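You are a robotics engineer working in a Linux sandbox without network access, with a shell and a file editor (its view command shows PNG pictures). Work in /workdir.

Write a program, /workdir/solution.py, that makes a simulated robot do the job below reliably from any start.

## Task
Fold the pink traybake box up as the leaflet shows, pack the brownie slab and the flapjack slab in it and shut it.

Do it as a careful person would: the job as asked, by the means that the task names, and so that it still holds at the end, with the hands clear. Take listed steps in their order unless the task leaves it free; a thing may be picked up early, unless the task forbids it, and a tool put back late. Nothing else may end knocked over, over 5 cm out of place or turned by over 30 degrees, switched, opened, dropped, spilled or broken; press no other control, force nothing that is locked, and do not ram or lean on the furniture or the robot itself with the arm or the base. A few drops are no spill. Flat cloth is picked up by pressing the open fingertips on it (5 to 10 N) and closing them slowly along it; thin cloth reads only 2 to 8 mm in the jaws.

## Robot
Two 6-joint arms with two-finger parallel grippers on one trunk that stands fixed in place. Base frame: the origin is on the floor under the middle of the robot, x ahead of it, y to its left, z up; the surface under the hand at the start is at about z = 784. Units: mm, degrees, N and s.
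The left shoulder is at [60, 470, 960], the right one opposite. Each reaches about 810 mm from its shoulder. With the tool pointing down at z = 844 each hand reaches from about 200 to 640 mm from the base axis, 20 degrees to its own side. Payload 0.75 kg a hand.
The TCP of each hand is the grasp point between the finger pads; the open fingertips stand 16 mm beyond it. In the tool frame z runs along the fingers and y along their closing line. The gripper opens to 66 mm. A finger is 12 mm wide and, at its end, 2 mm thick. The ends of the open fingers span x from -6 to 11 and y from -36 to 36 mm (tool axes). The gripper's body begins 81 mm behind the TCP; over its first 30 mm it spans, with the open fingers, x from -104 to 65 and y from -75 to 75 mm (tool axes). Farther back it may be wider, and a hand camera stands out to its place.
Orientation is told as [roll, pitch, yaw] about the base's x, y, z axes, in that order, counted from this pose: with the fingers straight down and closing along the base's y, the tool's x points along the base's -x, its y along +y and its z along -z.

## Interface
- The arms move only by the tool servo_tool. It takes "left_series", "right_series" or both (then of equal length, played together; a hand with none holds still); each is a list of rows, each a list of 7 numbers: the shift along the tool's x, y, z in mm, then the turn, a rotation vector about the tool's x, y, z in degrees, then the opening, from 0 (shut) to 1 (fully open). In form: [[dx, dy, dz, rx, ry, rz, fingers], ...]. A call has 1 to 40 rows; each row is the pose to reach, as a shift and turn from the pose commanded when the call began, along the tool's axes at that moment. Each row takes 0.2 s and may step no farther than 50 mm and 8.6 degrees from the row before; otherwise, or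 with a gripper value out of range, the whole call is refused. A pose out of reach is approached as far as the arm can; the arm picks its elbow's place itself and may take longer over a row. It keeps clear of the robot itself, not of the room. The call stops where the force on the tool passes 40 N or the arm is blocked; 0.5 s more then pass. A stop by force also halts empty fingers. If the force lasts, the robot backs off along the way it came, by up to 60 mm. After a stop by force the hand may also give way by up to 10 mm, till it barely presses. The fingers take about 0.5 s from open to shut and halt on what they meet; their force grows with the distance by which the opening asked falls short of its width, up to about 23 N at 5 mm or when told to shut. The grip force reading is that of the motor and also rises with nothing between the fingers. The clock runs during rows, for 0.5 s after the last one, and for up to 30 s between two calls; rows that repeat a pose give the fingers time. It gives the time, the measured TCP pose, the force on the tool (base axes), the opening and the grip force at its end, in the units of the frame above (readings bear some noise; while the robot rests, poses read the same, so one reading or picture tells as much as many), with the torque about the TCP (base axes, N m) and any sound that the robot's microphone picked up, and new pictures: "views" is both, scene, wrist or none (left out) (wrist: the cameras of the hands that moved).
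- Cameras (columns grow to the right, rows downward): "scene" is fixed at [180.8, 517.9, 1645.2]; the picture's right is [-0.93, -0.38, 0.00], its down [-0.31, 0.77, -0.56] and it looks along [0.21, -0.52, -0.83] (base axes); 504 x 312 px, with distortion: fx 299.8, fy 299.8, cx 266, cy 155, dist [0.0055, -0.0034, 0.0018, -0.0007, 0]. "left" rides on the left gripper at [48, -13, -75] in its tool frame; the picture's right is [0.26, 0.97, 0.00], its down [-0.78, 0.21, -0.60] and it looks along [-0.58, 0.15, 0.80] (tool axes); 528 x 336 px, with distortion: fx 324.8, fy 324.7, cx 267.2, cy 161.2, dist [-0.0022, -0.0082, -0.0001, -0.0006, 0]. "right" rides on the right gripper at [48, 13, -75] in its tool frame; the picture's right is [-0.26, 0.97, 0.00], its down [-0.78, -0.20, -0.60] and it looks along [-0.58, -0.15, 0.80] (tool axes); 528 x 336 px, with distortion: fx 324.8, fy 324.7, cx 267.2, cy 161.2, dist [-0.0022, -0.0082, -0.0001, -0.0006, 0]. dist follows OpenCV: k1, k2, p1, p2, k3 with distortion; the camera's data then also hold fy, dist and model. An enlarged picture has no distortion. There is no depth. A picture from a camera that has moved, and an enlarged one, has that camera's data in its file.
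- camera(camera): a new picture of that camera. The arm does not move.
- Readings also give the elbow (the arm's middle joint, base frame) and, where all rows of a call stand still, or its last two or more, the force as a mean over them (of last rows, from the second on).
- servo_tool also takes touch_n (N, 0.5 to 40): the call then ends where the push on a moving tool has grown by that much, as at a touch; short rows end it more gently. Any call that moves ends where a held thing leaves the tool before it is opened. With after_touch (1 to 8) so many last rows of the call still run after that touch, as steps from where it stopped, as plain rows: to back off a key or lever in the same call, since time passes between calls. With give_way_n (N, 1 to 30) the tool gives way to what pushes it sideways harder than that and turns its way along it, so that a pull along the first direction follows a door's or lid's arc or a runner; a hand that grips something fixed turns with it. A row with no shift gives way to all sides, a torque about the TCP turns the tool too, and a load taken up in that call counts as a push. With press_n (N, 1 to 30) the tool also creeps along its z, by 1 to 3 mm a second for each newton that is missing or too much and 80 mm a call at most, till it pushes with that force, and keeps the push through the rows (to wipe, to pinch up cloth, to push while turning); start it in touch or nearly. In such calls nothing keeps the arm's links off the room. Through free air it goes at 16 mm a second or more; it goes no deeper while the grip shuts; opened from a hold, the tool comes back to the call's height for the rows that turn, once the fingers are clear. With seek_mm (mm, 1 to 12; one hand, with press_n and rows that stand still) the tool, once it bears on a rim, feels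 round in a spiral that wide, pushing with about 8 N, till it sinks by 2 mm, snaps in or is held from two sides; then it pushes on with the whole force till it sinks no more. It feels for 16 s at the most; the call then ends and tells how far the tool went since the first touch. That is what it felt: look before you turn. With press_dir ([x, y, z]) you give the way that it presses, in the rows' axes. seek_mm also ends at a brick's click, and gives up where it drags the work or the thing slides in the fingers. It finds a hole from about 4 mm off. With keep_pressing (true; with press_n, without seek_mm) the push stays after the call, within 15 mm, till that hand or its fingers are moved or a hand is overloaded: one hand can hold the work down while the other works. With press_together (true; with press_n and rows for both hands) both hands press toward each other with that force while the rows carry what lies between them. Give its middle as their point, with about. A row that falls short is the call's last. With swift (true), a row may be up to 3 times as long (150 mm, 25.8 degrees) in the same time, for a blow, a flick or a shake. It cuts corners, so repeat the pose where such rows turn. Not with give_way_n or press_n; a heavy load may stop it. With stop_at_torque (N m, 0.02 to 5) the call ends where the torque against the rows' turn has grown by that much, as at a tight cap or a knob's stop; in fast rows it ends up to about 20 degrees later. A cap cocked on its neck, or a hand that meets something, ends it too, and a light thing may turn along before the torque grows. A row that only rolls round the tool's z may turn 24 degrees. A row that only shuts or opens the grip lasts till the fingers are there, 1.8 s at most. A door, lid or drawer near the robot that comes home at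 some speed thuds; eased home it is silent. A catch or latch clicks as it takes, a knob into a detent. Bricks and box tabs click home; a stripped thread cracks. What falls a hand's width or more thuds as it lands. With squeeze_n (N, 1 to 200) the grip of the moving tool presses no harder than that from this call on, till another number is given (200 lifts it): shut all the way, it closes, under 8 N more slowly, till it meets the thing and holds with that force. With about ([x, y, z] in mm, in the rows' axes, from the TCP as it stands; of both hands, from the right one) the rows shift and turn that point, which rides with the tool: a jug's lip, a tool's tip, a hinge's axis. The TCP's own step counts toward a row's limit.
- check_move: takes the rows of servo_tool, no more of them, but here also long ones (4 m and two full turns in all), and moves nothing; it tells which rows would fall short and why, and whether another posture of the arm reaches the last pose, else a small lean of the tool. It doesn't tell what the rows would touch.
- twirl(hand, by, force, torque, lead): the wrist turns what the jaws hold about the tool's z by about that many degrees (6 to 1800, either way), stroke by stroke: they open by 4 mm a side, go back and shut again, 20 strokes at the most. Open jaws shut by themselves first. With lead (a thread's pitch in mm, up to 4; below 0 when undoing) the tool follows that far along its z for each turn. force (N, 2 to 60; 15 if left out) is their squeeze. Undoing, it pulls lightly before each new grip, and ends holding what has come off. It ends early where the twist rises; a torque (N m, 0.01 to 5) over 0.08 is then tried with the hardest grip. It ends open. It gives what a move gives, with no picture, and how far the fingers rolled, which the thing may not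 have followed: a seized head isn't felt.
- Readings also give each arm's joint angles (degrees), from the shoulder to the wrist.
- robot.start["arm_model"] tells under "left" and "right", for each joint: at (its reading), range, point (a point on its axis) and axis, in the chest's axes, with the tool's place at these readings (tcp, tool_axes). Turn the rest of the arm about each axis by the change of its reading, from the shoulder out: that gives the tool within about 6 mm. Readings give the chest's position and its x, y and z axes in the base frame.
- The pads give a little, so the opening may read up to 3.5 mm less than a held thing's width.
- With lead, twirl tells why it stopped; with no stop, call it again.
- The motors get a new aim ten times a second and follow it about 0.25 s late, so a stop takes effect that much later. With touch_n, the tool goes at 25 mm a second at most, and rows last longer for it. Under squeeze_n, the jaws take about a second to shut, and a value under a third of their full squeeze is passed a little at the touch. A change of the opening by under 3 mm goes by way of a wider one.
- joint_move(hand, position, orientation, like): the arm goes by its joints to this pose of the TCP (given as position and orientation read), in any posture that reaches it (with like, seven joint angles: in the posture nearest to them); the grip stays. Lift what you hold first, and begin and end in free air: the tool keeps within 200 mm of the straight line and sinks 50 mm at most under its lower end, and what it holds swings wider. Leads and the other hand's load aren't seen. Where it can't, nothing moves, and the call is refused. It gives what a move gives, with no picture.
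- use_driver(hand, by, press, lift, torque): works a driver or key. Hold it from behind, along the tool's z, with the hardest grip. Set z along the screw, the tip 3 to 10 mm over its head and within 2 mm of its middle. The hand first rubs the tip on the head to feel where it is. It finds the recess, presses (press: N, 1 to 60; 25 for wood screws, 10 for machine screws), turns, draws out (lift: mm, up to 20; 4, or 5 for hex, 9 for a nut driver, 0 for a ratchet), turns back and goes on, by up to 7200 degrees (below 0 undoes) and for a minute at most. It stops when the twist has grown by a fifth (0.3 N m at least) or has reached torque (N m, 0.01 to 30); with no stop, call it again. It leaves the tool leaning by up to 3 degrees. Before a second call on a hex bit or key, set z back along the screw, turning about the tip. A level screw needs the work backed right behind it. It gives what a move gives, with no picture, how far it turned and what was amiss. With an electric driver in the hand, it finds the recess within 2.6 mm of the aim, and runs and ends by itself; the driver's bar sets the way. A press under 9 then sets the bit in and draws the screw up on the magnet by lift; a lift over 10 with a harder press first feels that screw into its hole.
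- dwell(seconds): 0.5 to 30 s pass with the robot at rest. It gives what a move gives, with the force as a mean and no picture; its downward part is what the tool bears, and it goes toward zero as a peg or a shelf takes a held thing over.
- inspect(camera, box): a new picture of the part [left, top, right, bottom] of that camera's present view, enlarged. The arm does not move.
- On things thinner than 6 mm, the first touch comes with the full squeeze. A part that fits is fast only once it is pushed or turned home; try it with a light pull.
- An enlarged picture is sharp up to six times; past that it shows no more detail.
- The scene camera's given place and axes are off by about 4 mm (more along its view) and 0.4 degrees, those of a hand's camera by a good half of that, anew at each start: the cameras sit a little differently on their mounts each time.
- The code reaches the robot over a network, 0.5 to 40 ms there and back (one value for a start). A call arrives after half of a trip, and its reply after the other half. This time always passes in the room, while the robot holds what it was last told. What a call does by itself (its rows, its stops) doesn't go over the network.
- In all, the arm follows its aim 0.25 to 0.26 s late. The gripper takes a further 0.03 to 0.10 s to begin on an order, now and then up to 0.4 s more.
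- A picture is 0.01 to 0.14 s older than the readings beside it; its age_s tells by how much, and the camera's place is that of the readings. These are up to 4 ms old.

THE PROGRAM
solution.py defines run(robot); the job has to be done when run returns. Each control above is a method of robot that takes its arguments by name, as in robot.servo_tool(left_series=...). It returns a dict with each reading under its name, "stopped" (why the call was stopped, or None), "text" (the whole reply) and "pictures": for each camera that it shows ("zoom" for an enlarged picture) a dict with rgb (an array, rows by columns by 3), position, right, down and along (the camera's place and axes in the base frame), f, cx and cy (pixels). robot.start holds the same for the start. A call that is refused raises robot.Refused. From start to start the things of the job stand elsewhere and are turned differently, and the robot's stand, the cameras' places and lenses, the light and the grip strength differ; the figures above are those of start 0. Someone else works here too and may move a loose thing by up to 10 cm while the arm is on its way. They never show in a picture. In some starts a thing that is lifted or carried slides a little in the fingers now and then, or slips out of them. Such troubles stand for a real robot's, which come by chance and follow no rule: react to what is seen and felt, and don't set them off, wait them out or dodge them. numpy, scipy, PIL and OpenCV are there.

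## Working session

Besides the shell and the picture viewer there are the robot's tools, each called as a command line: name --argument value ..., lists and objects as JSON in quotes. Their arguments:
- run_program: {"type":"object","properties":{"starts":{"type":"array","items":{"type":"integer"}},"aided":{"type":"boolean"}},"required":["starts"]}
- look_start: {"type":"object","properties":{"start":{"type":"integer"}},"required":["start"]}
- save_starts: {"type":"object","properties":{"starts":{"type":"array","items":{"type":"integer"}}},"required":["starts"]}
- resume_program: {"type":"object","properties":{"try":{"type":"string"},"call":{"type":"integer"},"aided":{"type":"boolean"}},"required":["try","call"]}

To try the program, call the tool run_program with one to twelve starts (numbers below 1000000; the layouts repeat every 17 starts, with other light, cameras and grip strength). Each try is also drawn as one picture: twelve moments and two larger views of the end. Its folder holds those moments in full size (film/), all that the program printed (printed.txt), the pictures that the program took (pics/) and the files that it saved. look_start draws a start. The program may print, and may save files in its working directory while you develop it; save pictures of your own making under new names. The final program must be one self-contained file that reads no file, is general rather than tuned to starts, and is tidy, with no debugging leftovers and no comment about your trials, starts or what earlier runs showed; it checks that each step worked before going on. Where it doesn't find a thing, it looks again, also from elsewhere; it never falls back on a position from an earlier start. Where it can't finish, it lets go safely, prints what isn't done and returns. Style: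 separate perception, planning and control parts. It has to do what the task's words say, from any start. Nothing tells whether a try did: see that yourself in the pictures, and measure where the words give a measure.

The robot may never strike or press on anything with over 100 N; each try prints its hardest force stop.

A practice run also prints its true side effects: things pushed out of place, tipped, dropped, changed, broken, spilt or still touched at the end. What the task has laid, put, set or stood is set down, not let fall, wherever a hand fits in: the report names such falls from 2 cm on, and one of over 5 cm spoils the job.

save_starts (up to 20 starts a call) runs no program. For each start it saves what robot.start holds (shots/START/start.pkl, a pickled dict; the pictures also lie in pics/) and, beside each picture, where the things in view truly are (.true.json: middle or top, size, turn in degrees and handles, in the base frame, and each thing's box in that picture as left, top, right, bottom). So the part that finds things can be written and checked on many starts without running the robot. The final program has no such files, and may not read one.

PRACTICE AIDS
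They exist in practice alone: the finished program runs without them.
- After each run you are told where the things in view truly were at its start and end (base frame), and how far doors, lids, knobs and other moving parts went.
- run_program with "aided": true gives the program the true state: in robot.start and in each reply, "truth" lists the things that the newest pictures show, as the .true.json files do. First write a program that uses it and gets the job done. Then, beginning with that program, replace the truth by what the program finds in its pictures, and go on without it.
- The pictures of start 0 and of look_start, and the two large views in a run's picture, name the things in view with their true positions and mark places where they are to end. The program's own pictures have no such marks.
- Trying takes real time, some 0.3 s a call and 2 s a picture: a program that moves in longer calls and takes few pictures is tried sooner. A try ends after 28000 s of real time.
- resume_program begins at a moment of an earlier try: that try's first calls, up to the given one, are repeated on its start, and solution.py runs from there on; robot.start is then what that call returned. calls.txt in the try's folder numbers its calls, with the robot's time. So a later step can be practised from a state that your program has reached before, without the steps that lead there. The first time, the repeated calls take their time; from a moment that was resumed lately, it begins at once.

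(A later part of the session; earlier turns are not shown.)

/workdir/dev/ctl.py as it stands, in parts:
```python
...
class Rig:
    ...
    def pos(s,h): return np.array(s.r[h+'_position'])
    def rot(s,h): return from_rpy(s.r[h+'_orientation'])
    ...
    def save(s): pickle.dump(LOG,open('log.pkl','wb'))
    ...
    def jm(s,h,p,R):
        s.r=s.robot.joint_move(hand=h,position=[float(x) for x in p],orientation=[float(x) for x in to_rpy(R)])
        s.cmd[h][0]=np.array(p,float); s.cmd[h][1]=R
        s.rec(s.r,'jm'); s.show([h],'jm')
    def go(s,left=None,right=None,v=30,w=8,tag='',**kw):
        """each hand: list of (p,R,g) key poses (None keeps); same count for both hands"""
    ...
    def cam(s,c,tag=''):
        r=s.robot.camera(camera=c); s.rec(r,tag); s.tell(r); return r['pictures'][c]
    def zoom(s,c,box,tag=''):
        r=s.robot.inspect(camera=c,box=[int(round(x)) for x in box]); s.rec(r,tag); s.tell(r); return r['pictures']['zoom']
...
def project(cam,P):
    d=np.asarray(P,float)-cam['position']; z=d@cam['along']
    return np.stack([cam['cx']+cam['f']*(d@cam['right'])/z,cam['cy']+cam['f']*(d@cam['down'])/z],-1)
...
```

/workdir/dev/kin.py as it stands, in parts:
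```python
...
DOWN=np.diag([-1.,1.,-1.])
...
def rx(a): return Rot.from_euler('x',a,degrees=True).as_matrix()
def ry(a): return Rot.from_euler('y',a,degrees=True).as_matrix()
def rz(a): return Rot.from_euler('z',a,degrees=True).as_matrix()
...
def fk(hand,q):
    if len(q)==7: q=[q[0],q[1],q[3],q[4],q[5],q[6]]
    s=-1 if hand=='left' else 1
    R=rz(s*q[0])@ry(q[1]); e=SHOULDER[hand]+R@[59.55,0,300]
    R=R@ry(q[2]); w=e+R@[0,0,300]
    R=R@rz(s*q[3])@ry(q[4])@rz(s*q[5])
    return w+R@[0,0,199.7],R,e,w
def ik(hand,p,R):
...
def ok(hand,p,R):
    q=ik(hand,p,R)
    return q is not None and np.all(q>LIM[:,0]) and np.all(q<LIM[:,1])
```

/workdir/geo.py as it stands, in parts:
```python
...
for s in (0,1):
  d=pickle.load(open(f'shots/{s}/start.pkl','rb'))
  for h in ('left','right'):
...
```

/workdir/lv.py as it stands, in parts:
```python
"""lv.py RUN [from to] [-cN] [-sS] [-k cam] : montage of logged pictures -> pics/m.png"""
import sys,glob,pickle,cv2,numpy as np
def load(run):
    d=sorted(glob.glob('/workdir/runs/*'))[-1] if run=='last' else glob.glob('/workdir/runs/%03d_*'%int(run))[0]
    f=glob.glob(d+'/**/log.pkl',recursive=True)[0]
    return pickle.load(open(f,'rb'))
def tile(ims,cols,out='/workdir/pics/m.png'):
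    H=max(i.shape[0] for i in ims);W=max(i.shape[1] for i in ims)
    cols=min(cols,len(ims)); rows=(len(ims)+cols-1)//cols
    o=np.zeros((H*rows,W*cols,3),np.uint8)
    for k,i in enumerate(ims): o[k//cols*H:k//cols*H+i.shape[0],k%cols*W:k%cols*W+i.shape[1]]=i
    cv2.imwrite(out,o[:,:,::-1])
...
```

View /workdir/pics/m1.png

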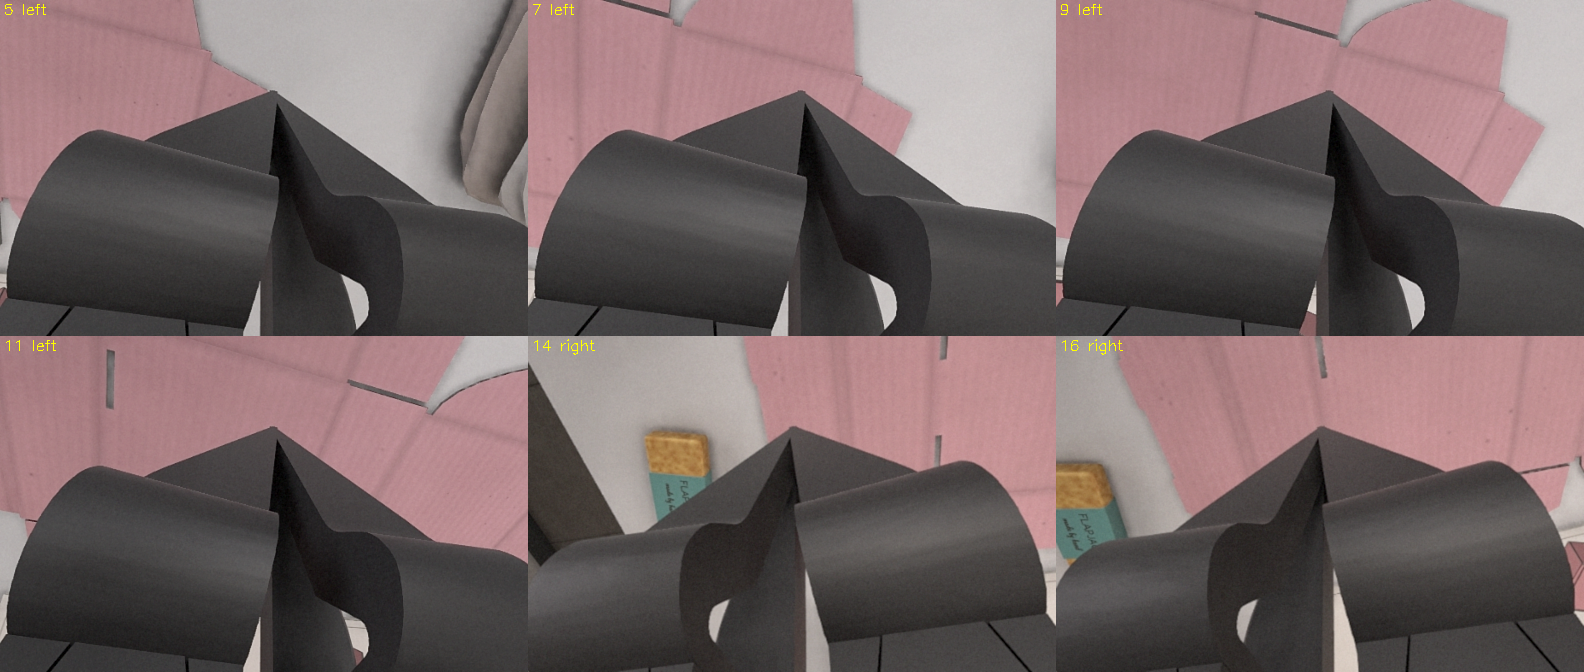

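View /workdir/pics/m.png

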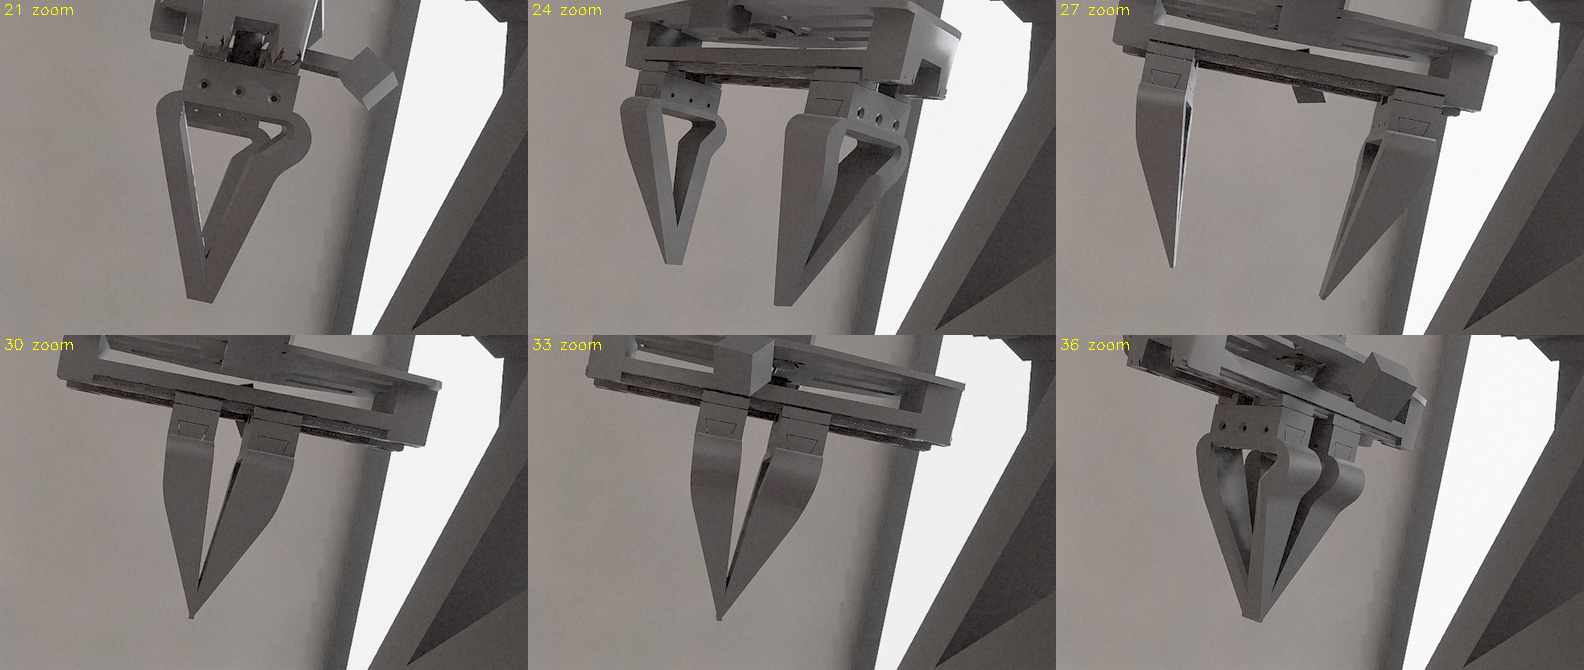

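```bash
cd /workdir && cat > /tmp/t.py <<'EOF'
exec(open('/workdir/dev/kin.py').read());exec(open('/workdir/dev/ctl.py').read())
import sys; sys.path.insert(0,'/workdir')
from lv import tile
ims=[]
S=3.8
for s in range(17):
    if s==8: continue
    d=pickle.load(open(f'shots/{s}/start.pkl','rb')); c=d['pictures']['scene']
    xs=np.arange(1000,0,-S); ys=np.arange(950,-550,-S)
    P=np.stack([*np.meshgrid(xs,ys,indexing='ij'),np.full((len(xs),len(ys)),784.)],-1)
    u=project(c,P).astype('float32'); im=cv2.remap(c['rgb'],u[...,0],u[...,1],cv2.INTER_LINEAR)
    f=lambda x,y:(int((950-y)/S),int((1000-x)/S))
    for y in (470,-470): cv2.circle(im,f(60,y),int(604/S),(0,200,0),1)
    for x in range(200,1000,200):
        for y in range(-400,900,200): cv2.drawMarker(im,f(x,y),(0,0,255) if y else (255,0,0),0,6)
    cv2.putText(im,str(s),(5,20),0,0.7,(255,255,0),2); ims.append(im)
tile(ims,4)
EOF
python3 /tmp/t.py
```

```text
(no output)
```

View /workdir/pics/m.png

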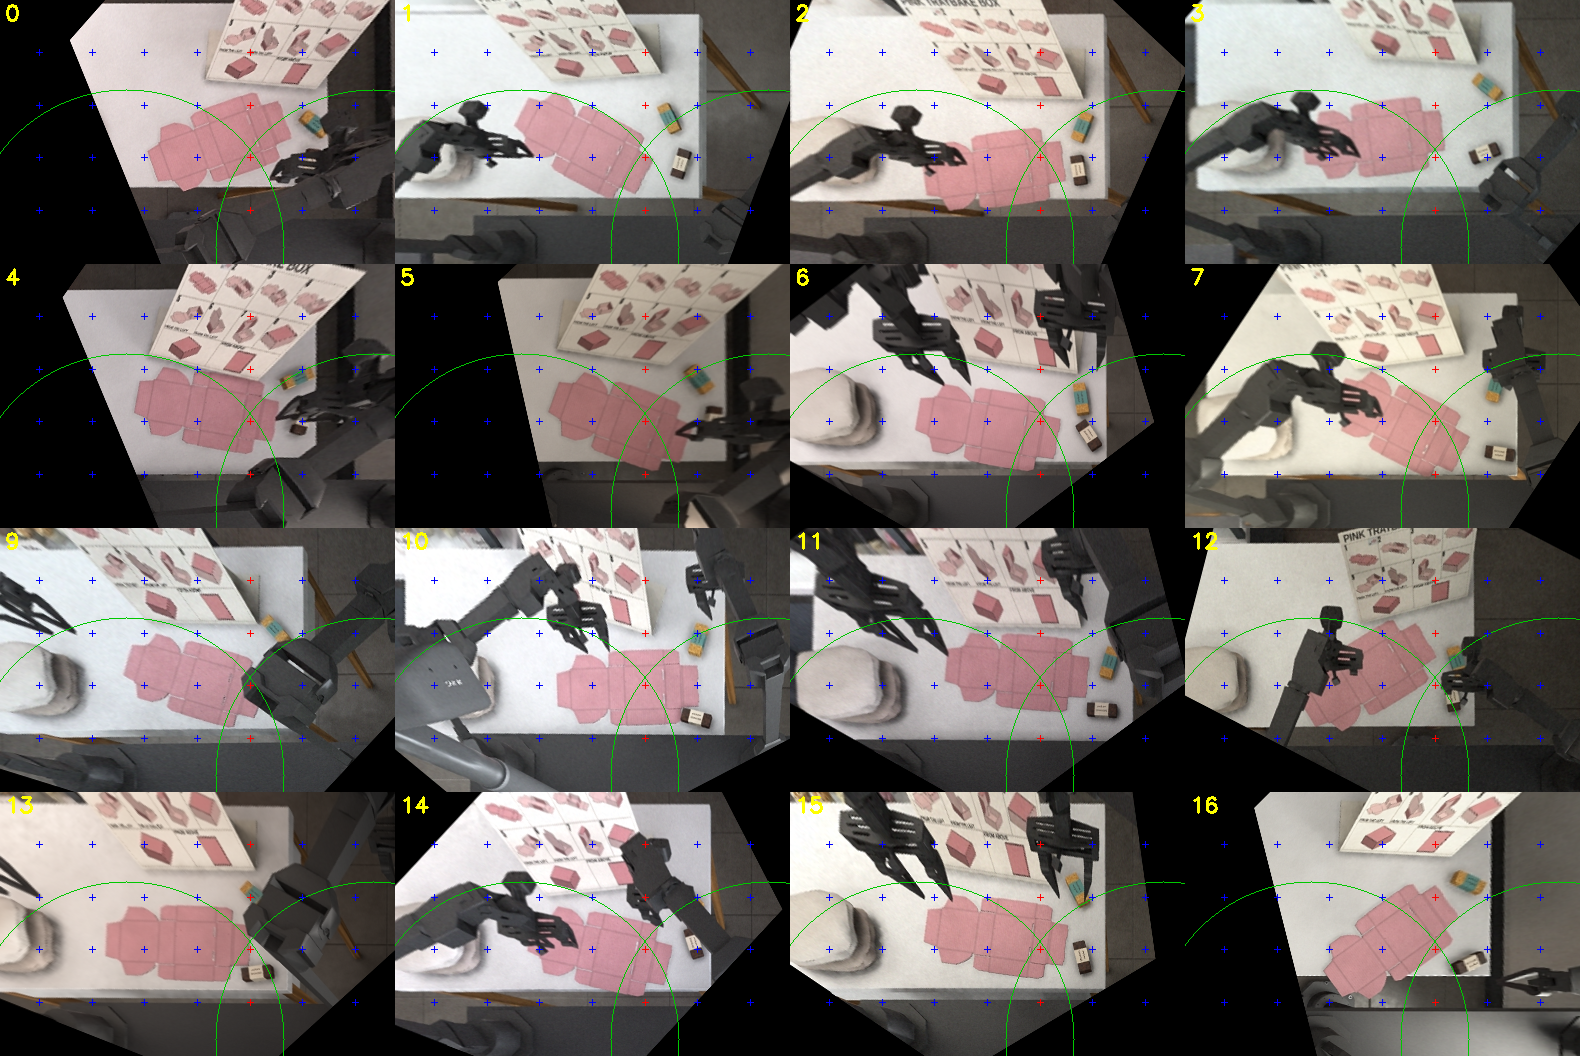

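```bash
cd /workdir && cat > dev/x.py <<'EOF'
class Box:
    def __init__(s,c,yaw): s.c=np.array([c[0],c[1],784.]); s.R=rz(yaw); s.yaw=yaw
    def P(s,*p): return s.c+s.R@np.array(p,float)
def tool(b,h,tilt,lean=0,spin=0):
    """closing along box X, leaning toward own side by tilt; lean: tip toward +X"""
    sg=1 if h=='right' else -1
    return b.R@rz(spin)@ry(-lean)@rx(sg*tilt)@rz(sg*90)@DOWN
def tip(P,R,g,side=0,x=2.5):
    """pose with the fingertip (side=+-1 in tool y, 0 middle) at P"""
    return (np.asarray(P)-R@[x,side*33*g,16],R,g)
def truebox(g):
    t={t['name']:t for t in g.robot.start['truth']}['pink traybake box']; return Box(t['centre'],t['yaw'])
def nowbox(g):
    t=g.truth['box']; return Box(t['centre'],t['yaw'])
def snap(g,b,tag='',half=230,at=(0,0,30)):
    c=getattr(g,'sc',None) or (g.robot.start.get('pictures') or {}).get('scene') or g.cam('scene'); g.sc=c
    u=project(c,b.P(*at)); k=c['f']*half/((b.P(*at)-c['position'])@c['along'])
    return g.zoom('scene',[max(0,u[0]-k),max(0,u[1]-k*.62),min(504,u[0]+k),min(312,u[1]+k*.62)],tag)
EOF
cat > dev/e2.py <<'EOF'
def main(g):
    b=truebox(g); UP=np.array([0,0,8.])
    RL=tool(b,'left',35); RR=tool(b,'right',35)
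    g.jm('left',b.P(0,300,200),RL); g.jm('right',b.P(0,-250,200),RR)
    for y in (-130,0,130,260):
        for x in (-70,70): snap(g,b,'blank',150,(x,y,0))
    g.go(left=[tip(b.P(0,55,40),RL,1,0,7)],right=[tip(b.P(155,-30,60),RR,1,-1,7)])
    for z in (16,10,5,0,-5):
        g.go(left=[tip(b.P(0,55,z),RL,1,0,7)],v=8,tag='z%d'%z); print('   tipz',(g.pos('left')+g.rot('left')@[7,0,16])[2]-784)
    for z in (20,12,8,4):
        g.go(right=[tip(b.P(155,-30,z),RR,1,-1,7)],v=8,tag='z%d'%z); print('   tipz',(g.pos('right')+g.rot('right')@[7,0,16])[2]-784)
    snap(g,b,'down'); g.cam('right'); g.cam('left')
    def R(x,z,**k):
        g.go(right=[tip(b.P(x,-30,z),RR,1,-1,7)],v=5,tag='%d,%d'%(x,z),**k); print('   tip',b.R.T@(g.pos('right')+g.rot('right')@[7,-33,16]-b.c))
    for x,z in ((143,6),(137,6),(131,6),(129,20),(124,35),(110,45),(82,50),(120,50),(60,45),(120,45),(45,35),(110,45)):
        R(x,z); g.cam('right','%d,%d'%(x,z))
    snap(g,b,'end')
EOF
cat > mk.sh <<'EOF'
cd /workdir; cat dev/kin.py dev/ctl.py dev/x.py "$@" > solution.py; python3 -m py_compile solution.py
EOF
sh mk.sh dev/e2.py
```

```text
(no output)
```

run_program --starts '[10]' --aided true

```text
start 10: the program ran to its end; ended at 40 s after 48 calls; force stops 0; side effects: bake box is still touched; picture: runs/005_start10/film.png
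truly, at the start (base frame, mm): pink traybake box middle [381.0, -2.0, 785.0], turned 2.0 degrees; brownie slab middle [262.0, -198.0, 793.0], turned 76.0 degrees; pink traybake box inside top [381.0, -1.0, 787.0], turned 2.0 degrees; flapjack slab middle [554.0, -204.0, 793.0], turned -17.0 degrees; pink traybake box back wall middle [377.0, 104.0, 785.0], turned to -0.0 degrees (shut 90.0, open 0.0); pink traybake box left back ear middle [266.0, 96.0, 785.0], turned to 0.0 degrees (shut 90.0, open 0.0); pink traybake box left side middle [270.0, -7.0, 785.0], turned to 0.0 degrees (shut 90.0, open 0.0); pink traybake box lid middle [373.0, 205.0, 785.0], turned to 0.0 degrees (shut 90.0, open 0.0); pink traybake box right back ear middle [488.0, 104.0, 785.0], turned to 0.0 degrees (shut 90.0, open 0.0); pink traybake box right side middle [492.0, 2.0, 785.0], turned to -0.0 degrees (shut 90.0, open 0.0); pink traybake box left lid wing middle [274.0, 204.0, 785.0], turned to 0.0 degrees (shut 90.0, open 0.0); pink traybake box front wall middle [385.0, -109.0, 785.0], turned to 0.0 degrees (shut 90.0, open 0.0); pink traybake box left front ear middle [274.0, -109.0, 785.0], turned to -0.0 degrees (shut 90.0, open 0.0); pink traybake box right lid wing middle [472.0, 212.0, 785.0], turned to 0.0 degrees (shut 90.0, open 0.0); pink traybake box wall top middle [386.0, -141.0, 785.0], turned to -0.0 degrees (shut 90.0, open 0.0); pink traybake box inner wall middle [388.0, -174.0, 785.0], turned to 0.0 degrees (shut 90.0, open 0.0)
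truly, at the end (base frame, mm): pink traybake box middle [385.0, -7.0, 785.0], turned 2.0 degrees; brownie slab middle [262.0, -201.0, 793.0], turned 76.0 degrees; pink traybake box inside top [385.0, -6.0, 787.0], turned 2.0 degrees; flapjack slab middle [554.0, -204.0, 793.0], turned -17.0 degrees; pink traybake box back wall middle [382.0, 99.0, 785.0], turned to 0.1 degrees (shut 90.0, open 0.0); pink traybake box right side middle [497.0, -4.0, 785.0], turned to 0.1 degrees (shut 90.0, open 0.0); pink traybake box right front ear middle [499.0, -107.0, 785.0], turned to -0.0 degrees (shut 90.0, open 0.0); pink traybake box front wall middle [388.0, -114.0, 785.0], turned to 0.1 degrees (shut 90.0, open 0.0); pink traybake box left back ear middle [271.0, 92.0, 785.0], turned to 0.1 degrees (shut 90.0, open 0.0); pink traybake box right back ear middle [493.0, 98.0, 785.0], turned to 0.1 degrees (shut 90.0, open 0.0); pink traybake box left side middle [274.0, -11.0, 785.0], turned to 0.1 degrees (shut 90.0, open 0.0); pink traybake box wall top middle [389.0, -147.0, 785.0], turned to -0.0 degrees (shut 90.0, open 0.0); pink traybake box lid middle [379.0, 200.0, 785.0], turned to -0.1 degrees (shut 90.0, open 0.0); pink traybake box inner wall middle [390.0, -179.0, 785.0], turned to -0.0 degrees (shut 90.0, open 0.0); pink traybake box left lid wing middle [280.0, 200.0, 785.0], turned to 0.0 degrees (shut 90.0, open 0.0); pink traybake box right lid wing middle [479.0, 206.0, 785.0], turned to 0.0 degrees (shut 90.0, open 0.0)
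truly, parts that move: pink traybake box back wall turns from 90 (shut) to 0 (open) degrees: -0 at the start, -0 to 0.1 on the way, 0.1 at the end; pink traybake box left back ear turns from 90 (shut) to 0 (open) degrees: 0 at the start, 0 to 0.1 on the way, 0.1 at the end; pink traybake box left side turns from 90 (shut) to 0 (open) degrees: 0 at the start, 0 to 0.1 on the way, 0.1 at the end; pink traybake box lid turns from 90 (shut) to 0 (open) degrees: 0 at the start, -0.1 to 0 on the way, -0.1 at the end; pink traybake box right back ear turns from 90 (shut) to 0 (open) degrees: 0 at the start, 0 to 0.1 on the way, 0.1 at the end; pink traybake box right side turns from 90 (shut) to 0 (open) degrees: -0 at the start, -0 to 0.1 on the way, 0.1 at the end; pink traybake box left lid wing turns from 90 (shut) to 0 (open) degrees: 0 at the start, 0 to 0 on the way, 0 at the end; pink traybake box front wall turns from 90 (shut) to 0 (open) degrees: 0 at the start, 0 to 0.1 on the way, 0.1 at the end
 tipz 12.591153243431108
20 z4 r t15.4 p [505.  -33.  813.4] err [ 0.9 -1.8  8.3] [ 0.5  0.7 -0.6] F [-8.9, -11.7, 18.4] w 66.1  
   tipz 12.31083798290058
    21 truth ([384.0, -6.0, 785.0], 2.0, 0) 
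    22 truth ([384.0, -6.0, 785.0], 2.0, 0) 
    23 truth ([384.0, -6.0, 785.0], 2.0, 0) 
24 143,6 r t16.6 p [504.9 -34.5 813.8] err [12.8 -2.9  6.7] [ 1.2  0.  -2.6] F [10.4, 7.6, 10.9] w 65.0  
   tip [155.8 -34.5  12.8]
    25 truth ([385.0, -6.0, 785.0], 2.0, 0) 
26 137,6 r t17.6 p [500.8 -37.1 814. ] err [14.7 -5.3  6.9] [ 1.1  0.  -3. ] F [11.1, 6.4, 9.7] w 65.0  
   tip [151.7 -37.2  12.9]
    27 truth ([385.0, -6.0, 785.0], 2.0, 0) 
28 131,6 r t18.6 p [498.1 -38.6 814. ] err [18.  -6.6  6.9] [ 1.1 -0.1 -3.2] F [10.5, 5.8, 10.0] w 65.0  
   tip [148.9 -38.7  13. ]
    29 truth ([385.0, -6.0, 785.0], 2.0, 0) 
30 129,20 r t19.7 p [490.1 -40.  814.2] err [12.  -7.9 -6.9] [ 0.1  0.3 -2. ] F [9.2, 4.8, 5.0] w 65.4  
   tip [140.7 -39.4  12.9]
    31 truth ([384.0, -7.0, 785.0], 2.0, 0) 
32 124,35 r t21.1 p [474.8 -39.2 813.8] err [  1.7  -7.  -22.3] [-1.3  1.4 -0.4] F [7.0, 4.3, -2.3] w 65.7  
   tip [125.  -37.7  11.8]
    33 truth ([385.0, -7.0, 785.0], 2.0, 0) 
34 110,45 r t22.4 p [455.7 -37.  822.2] err [ -3.4  -4.3 -23.9] [-1.7  1.7  0.3] F [7.0, 4.2, -3.0] w 66.1  
   tip [105.9 -34.5  20. ]
    35 truth ([385.0, -7.0, 785.0], 2.0, 0) 
36 82,50 r t24.2 p [428.1 -39.2 828.9] err [ -3.   -5.5 -22.2] [-1.7  1.7  0.2] F [5.6, 4.5, -2.7] w 66.1  
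   tip [ 78.2 -35.8  26.7]
    37 truth ([385.0, -7.0, 785.0], 2.0, 0) LFE=0
38 120,50 r t26.4 p [463.5 -34.  842.3] err [-5.6 -1.6 -8.8] [-0.8  0.8  0.3] F [-6.0, -4.2, 1.1] w 66.1  
   tip [114.1 -31.5  40.7]
    39 truth ([385.0, -7.0, 785.0], 2.0, 0) 
40 60,45 r t29.5 p [406.6 -39.5 824.8] err [ -2.6  -5.  -21.3] [-1.7  1.6  0.1] F [4.6, 4.1, -2.4] w 66.1  
   tip [ 56.8 -35.4  22.6]
    41 truth ([385.0, -7.0, 785.0], 2.0, 0) LFE=0
42 120,45 r t32.6 p [463.8 -35.7 837. ] err [-5.3 -3.3 -9.1] [-0.8  0.8  0.2] F [-5.5, -3.3, 0.3] w 66.1  
   tip [114.3 -33.3  35.4]
    43 truth ([385.0, -7.0, 785.0], 2.0, 0) 
44 45,35 r t36.3 p [391.3 -40.2 816.4] err [ -2.9  -5.2 -19.7] [-1.6  1.6  0.1] F [5.1, 4.2, -3.1] w 66.1  
   tip [ 41.4 -35.5  14.2]
    45 truth ([385.0, -7.0, 785.0], 2.0, 0) LFE=0
46 110,45 r t39.7 p [453.4 -35.2 836.6] err [-5.7 -2.5 -9.5] [-0.8  0.8  0.3] F [-4.9, -3.2, 1.5] w 66.1  
   tip [103.9 -32.4  35. ]
    47 truth ([385.0, -7.0, 785.0], 2.0, 0) 
    48 truth ([385.0, -7.0, 785.0], 2.0, 0)
```

```bash
cd /workdir && grep -v truth runs/005*/printed.txt | head -22; python3 lv.py last 21 33 
```

```text
1 jm l t2.6 p [369.6 297.8 976.2] err [-0.9 -0.  -7.8] [ 0.7  1.5 -0.3] F [5.5, -0.3, 1.6] w 66.1  
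2 jm r t4.8 p [ 389.  -251.7  976.4] err [-0.7  0.1 -7.6] [-0.7  0.9  0.4] F [3.3, 0.4, 1.1] w 66.1  
11  l t7.6 p [370.7  61.8 834. ] err [-8.3  5.4 -7.1] [ 1.1  0.9 -0.5] F [-3.6, 2.8, 1.9] w 66.1  
11  r t7.6 p [501.2 -35.3 849.7] err [ -2.9  -4.1 -11.4] [-0.7  0.7  0.1] F [-6.4, -3.8, 0.9] w 66.1  
12 z16 l t8.7 p [373.   59.7 811. ] err [-6.   3.3 -6.1] [ 1.1  0.9 -0.4] F [-2.8, 1.9, 1.8] w 66.1  
   tipz 9.818035054864708
13 z10 l t9.4 p [373.7  59.6 805.5] err [-5.3  3.2 -5.6] [ 0.9  0.8 -0.4] F [-2.1, 1.4, 2.4] w 66.1  
   tipz 4.328196176073675
14 z5 l t10.2 p [374.3  58.7 803.5] err [-4.7  2.3 -2.6] [ 0.6  0.5 -0.6] F [-4.2, 5.0, 7.8] w 65.7  
   tipz 2.3441388675188364
15 z0 l t10.9 p [375.7  57.4 803.1] err [-3.3  1.   2. ] [ 0.2  0.1 -0.8] F [-3.8, 5.8, 11.8] w 65.7  
   tipz 1.9666376909729024
16 z-5 l t11.6 p [377.   55.7 803.1] err [-2.  -0.7  7. ] [-0.3 -0.2 -0.7] F [-7.1, 7.8, 17.7] w 65.7  
   tipz 1.9968747430647227
17 z20 r t13.1 p [502.9 -33.9 815.6] err [-1.2 -2.7 -5.5] [-0.6  0.2  0.3] F [1.2, -0.2, 1.9] w 66.1  
   tipz 14.443595970799606
18 z12 r t13.9 p [503.8 -33.  813.9] err [-0.3 -1.8  0.8] [-0.1  0.3 -0.1] F [-4.1, -4.3, 9.3] w 66.1  
   tipz 12.772868656263995
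19 z8 r t14.6 p [504.5 -33.  813.7] err [ 0.4 -1.8  4.6] [ 0.2  0.4 -0.4] F [-4.1, -6.3, 14.8] w 66.1  
   tipz 12.591153243431108
20 z4 r t15.4 p [505.  -33.  813.4] err [ 0.9 -1.8  8.3] [ 0.5  0.7 -0.6] F [-8.9, -11.7, 18.4] w 66.1  
   tipz 12.31083798290058
8
```

View /workdir/pics/m.png

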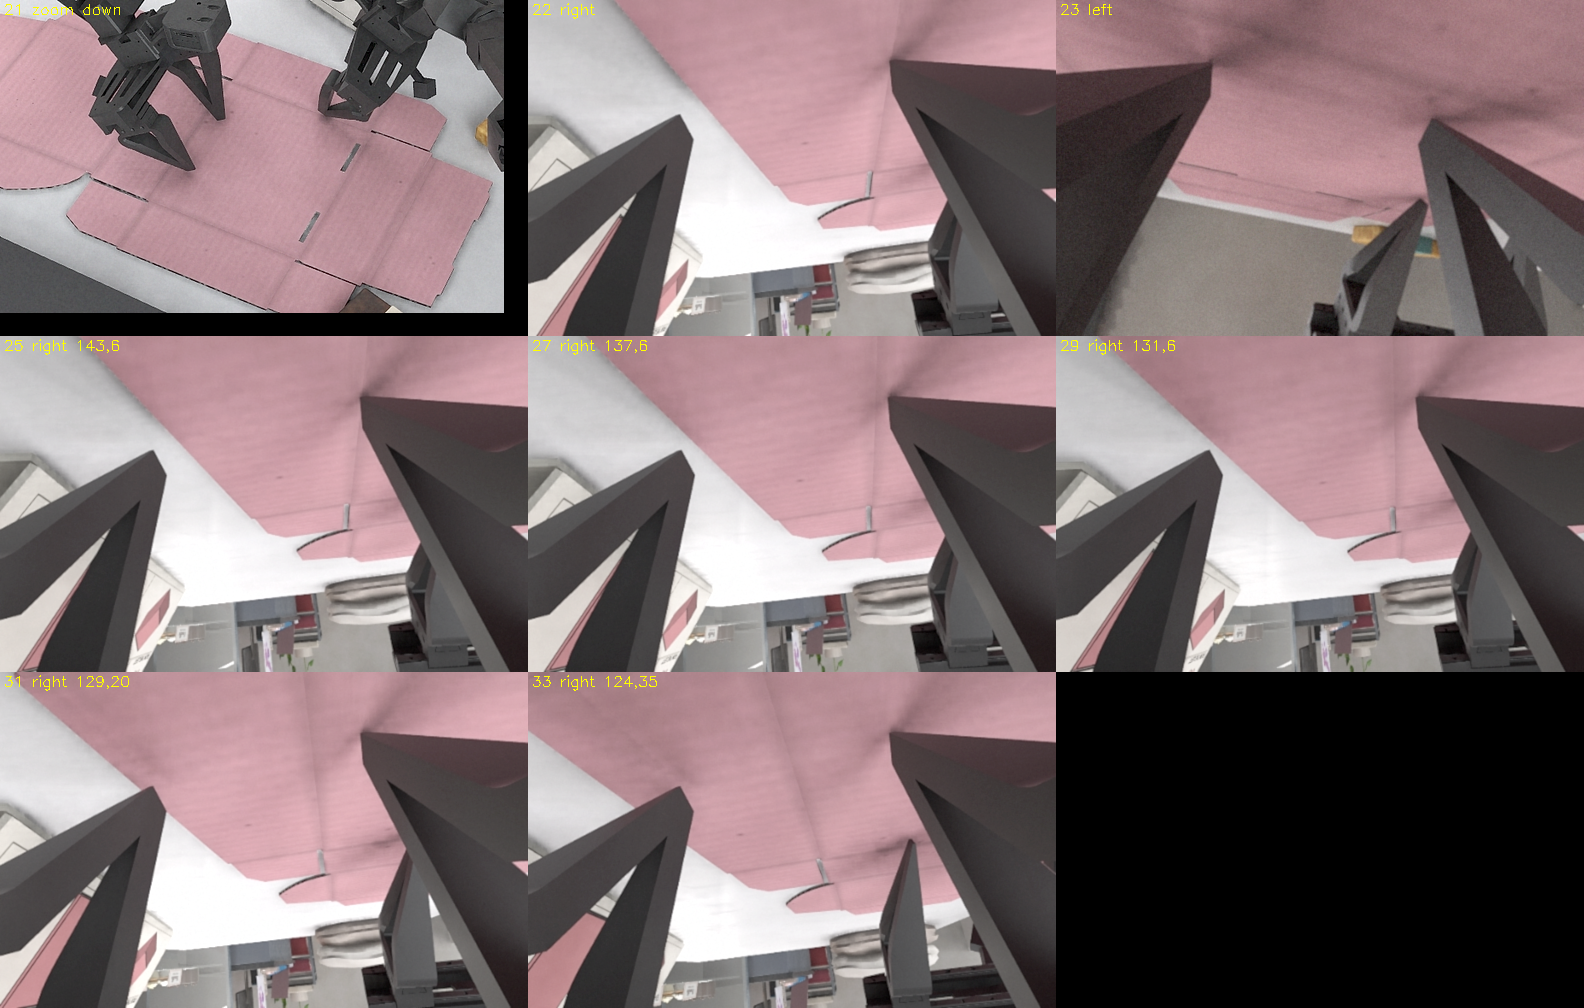

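```bash
cd /workdir && cat > dev/off.py <<'EOF'
import sys; sys.path.insert(0,'/workdir')
for _f in ('kin','ctl','x'): exec(open('/workdir/dev/%s.py'%_f).read())
from lv import tile,load
import json,glob
def truth_of(s):
    T={}
    for c in ['scene','left','right']:
        for t in json.load(open(f'/workdir/shots/{s}/pics/000_{c}.true.json'))['things']: T[t['name']]=t
    return T
EOF
cat > /tmp/t.py <<'EOF'
exec(open('/workdir/dev/off.py').read())
L=load(5); b=Box([380.9,-2.4],2.2)
S=1/2.9
xs=np.arange(160,-160,-S); ys=np.arange(340,-215,-S)
G=np.stack([*np.meshgrid(xs,ys,indexing='ij'),np.full((len(xs),len(ys)),2.8)],-1)
P=G@b.R.T+b.c
acc=0;wt=1e-9
for e in L:
    if e['tag']=='blank':
        c=e['r']['pictures']['zoom']; u=project(c,P).astype('float32')
        im=cv2.remap(c['rgb'],u[...,0],u[...,1],cv2.INTER_CUBIC).astype(float)
        H,W=c['rgb'].shape[:2]
        w=np.clip(np.minimum(np.minimum(u[...,0],W-1-u[...,0]),np.minimum(u[...,1],H-1-u[...,1]))-2,0,30)[...,None]
        acc=acc+im*w; wt=wt+w
im=(acc/wt).astype('uint8')
np.save('/tmp/mosaic.npy',im)
f=lambda x,y:(int(round((340-y)/S)),int(round((160-x)/S)))
for x in range(-160,161,20):
    cv2.putText(im,str(x),f(x,340),0,0.4,(0,0,255))
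    for y in range(-200,341,20):
        cv2.circle(im,f(x,y),1,(0,0,255),-1)
        if x==0: cv2.putText(im,str(y),f(153,y+3),0,0.4,(0,0,255))
tile([im],1)
EOF
python3 /tmp/t.py
```

```text
(no output)
```

View /workdir/pics/m.png

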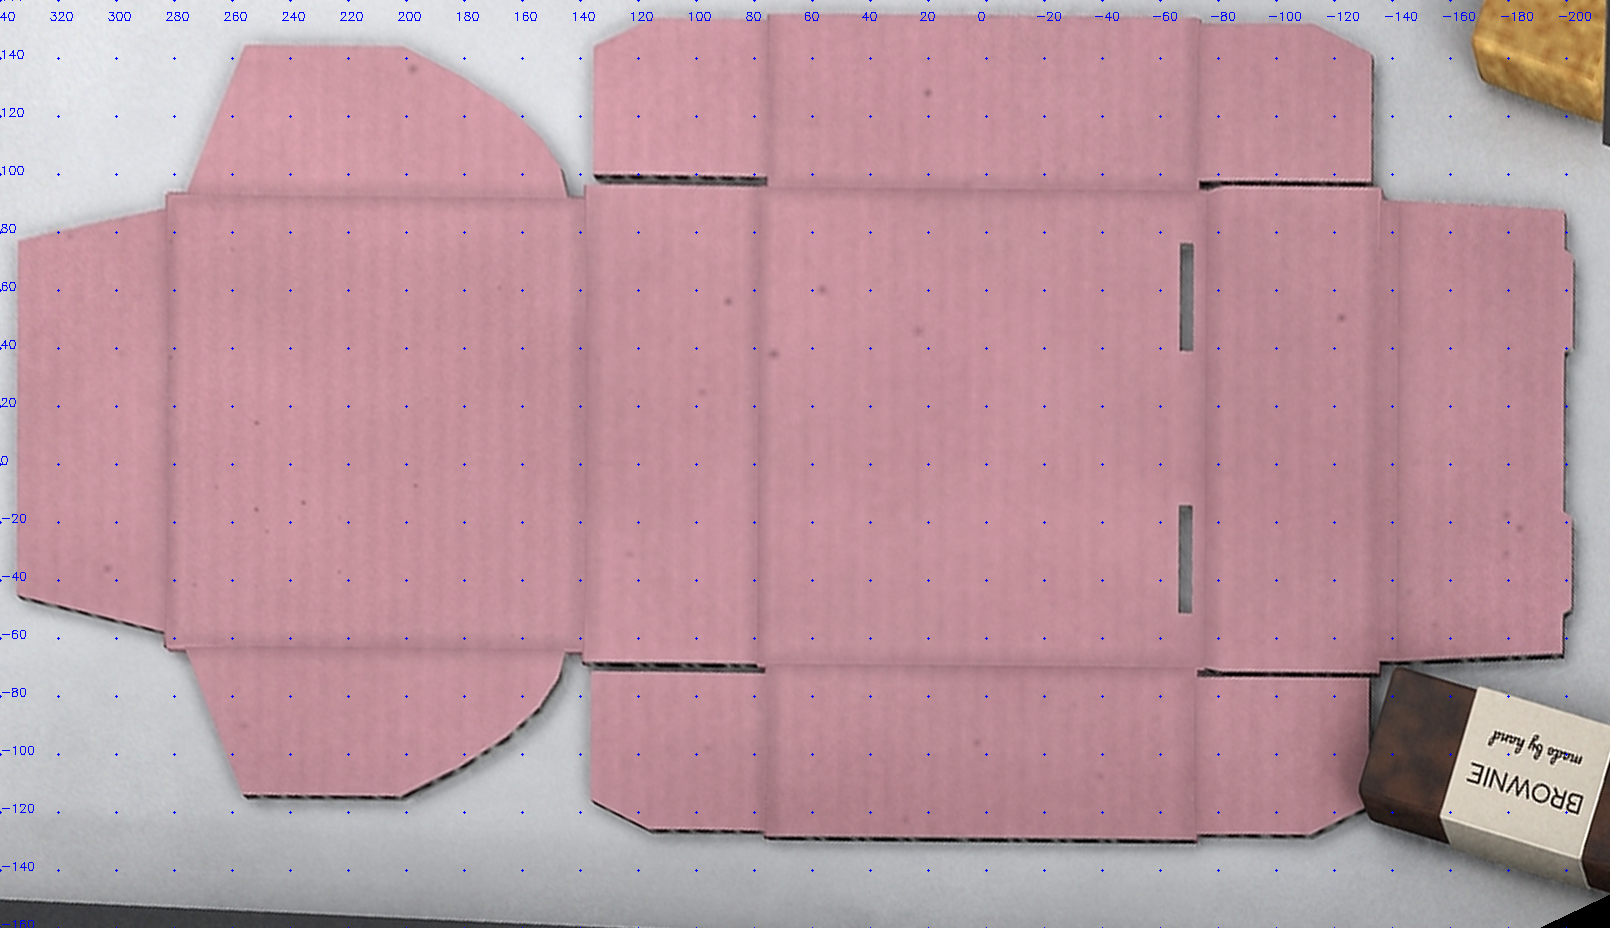

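```bash
cd /workdir && cat >> dev/x.py <<'EOF'
def goq(g,h,q,grip=None,**kw):
    q0=ik(h,*g.cmd[h][:2]); n=int(np.ceil(np.abs(q-q0).max()/3))+1
    return g.go(**{h:[(*fk(h,q0+(q-q0)*t)[:2],grip) for t in np.linspace(0,1,n+1)[1:]]},v=45,**kw)
EOF
cat > dev/e3.py <<'EOF'
def main(g):
    b=truebox(g); rng=np.random.default_rng(int(g.robot.start['pictures']['scene']['rgb'].sum())%1000)
    g.show=lambda *a:None; g.tell=lambda *a:None
    park={'left':[330,560,1050],'right':[330,-560,1050]}
    for h in park: g.jm(h,park[h],DOWN)
    g.cam('scene'); snap(g,b,'blank',330,(0,60,0))
    for h in park:
        n=0
        while n<26:
            p=np.array([rng.uniform(220,520),rng.uniform(-250,330),784+rng.uniform(90,220)])
            R=Rot.from_rotvec(np.radians([*rng.uniform(-50,50,2),0])).as_matrix()@rz(rng.uniform(-180,180))@DOWN
            if not ok(h,p,R): continue
            q=ik(h,p,R)
            if abs(q[3])>90 or q[4]<20 or q[4]>115 or abs(q[5])>165 or q[2]<35: continue
            c=p+R@[48,0,-75]; d=R@[-.58,.15 if h=='left' else -.15,.8]
            if d[2]>-.5: continue
            hit=b.R.T@(c+d*(784-c[2])/d[2]-b.c)
            if abs(hit[0])>70 or not -120<hit[1]<240: continue
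            q0=ik(h,*g.cmd[h][:2]); path=np.array([fk(h,q0+(q-q0)*t)[0] for t in np.linspace(0,1,20)])
            if path[:,2].min()<860 or path[:,0].max()>540: continue
            goq(g,h,q,1); g.cam(h,'cal'); n+=1
        g.jm(h,park[h],DOWN)
EOF
sh mk.sh dev/e3.py
```

```text
(no output)
```

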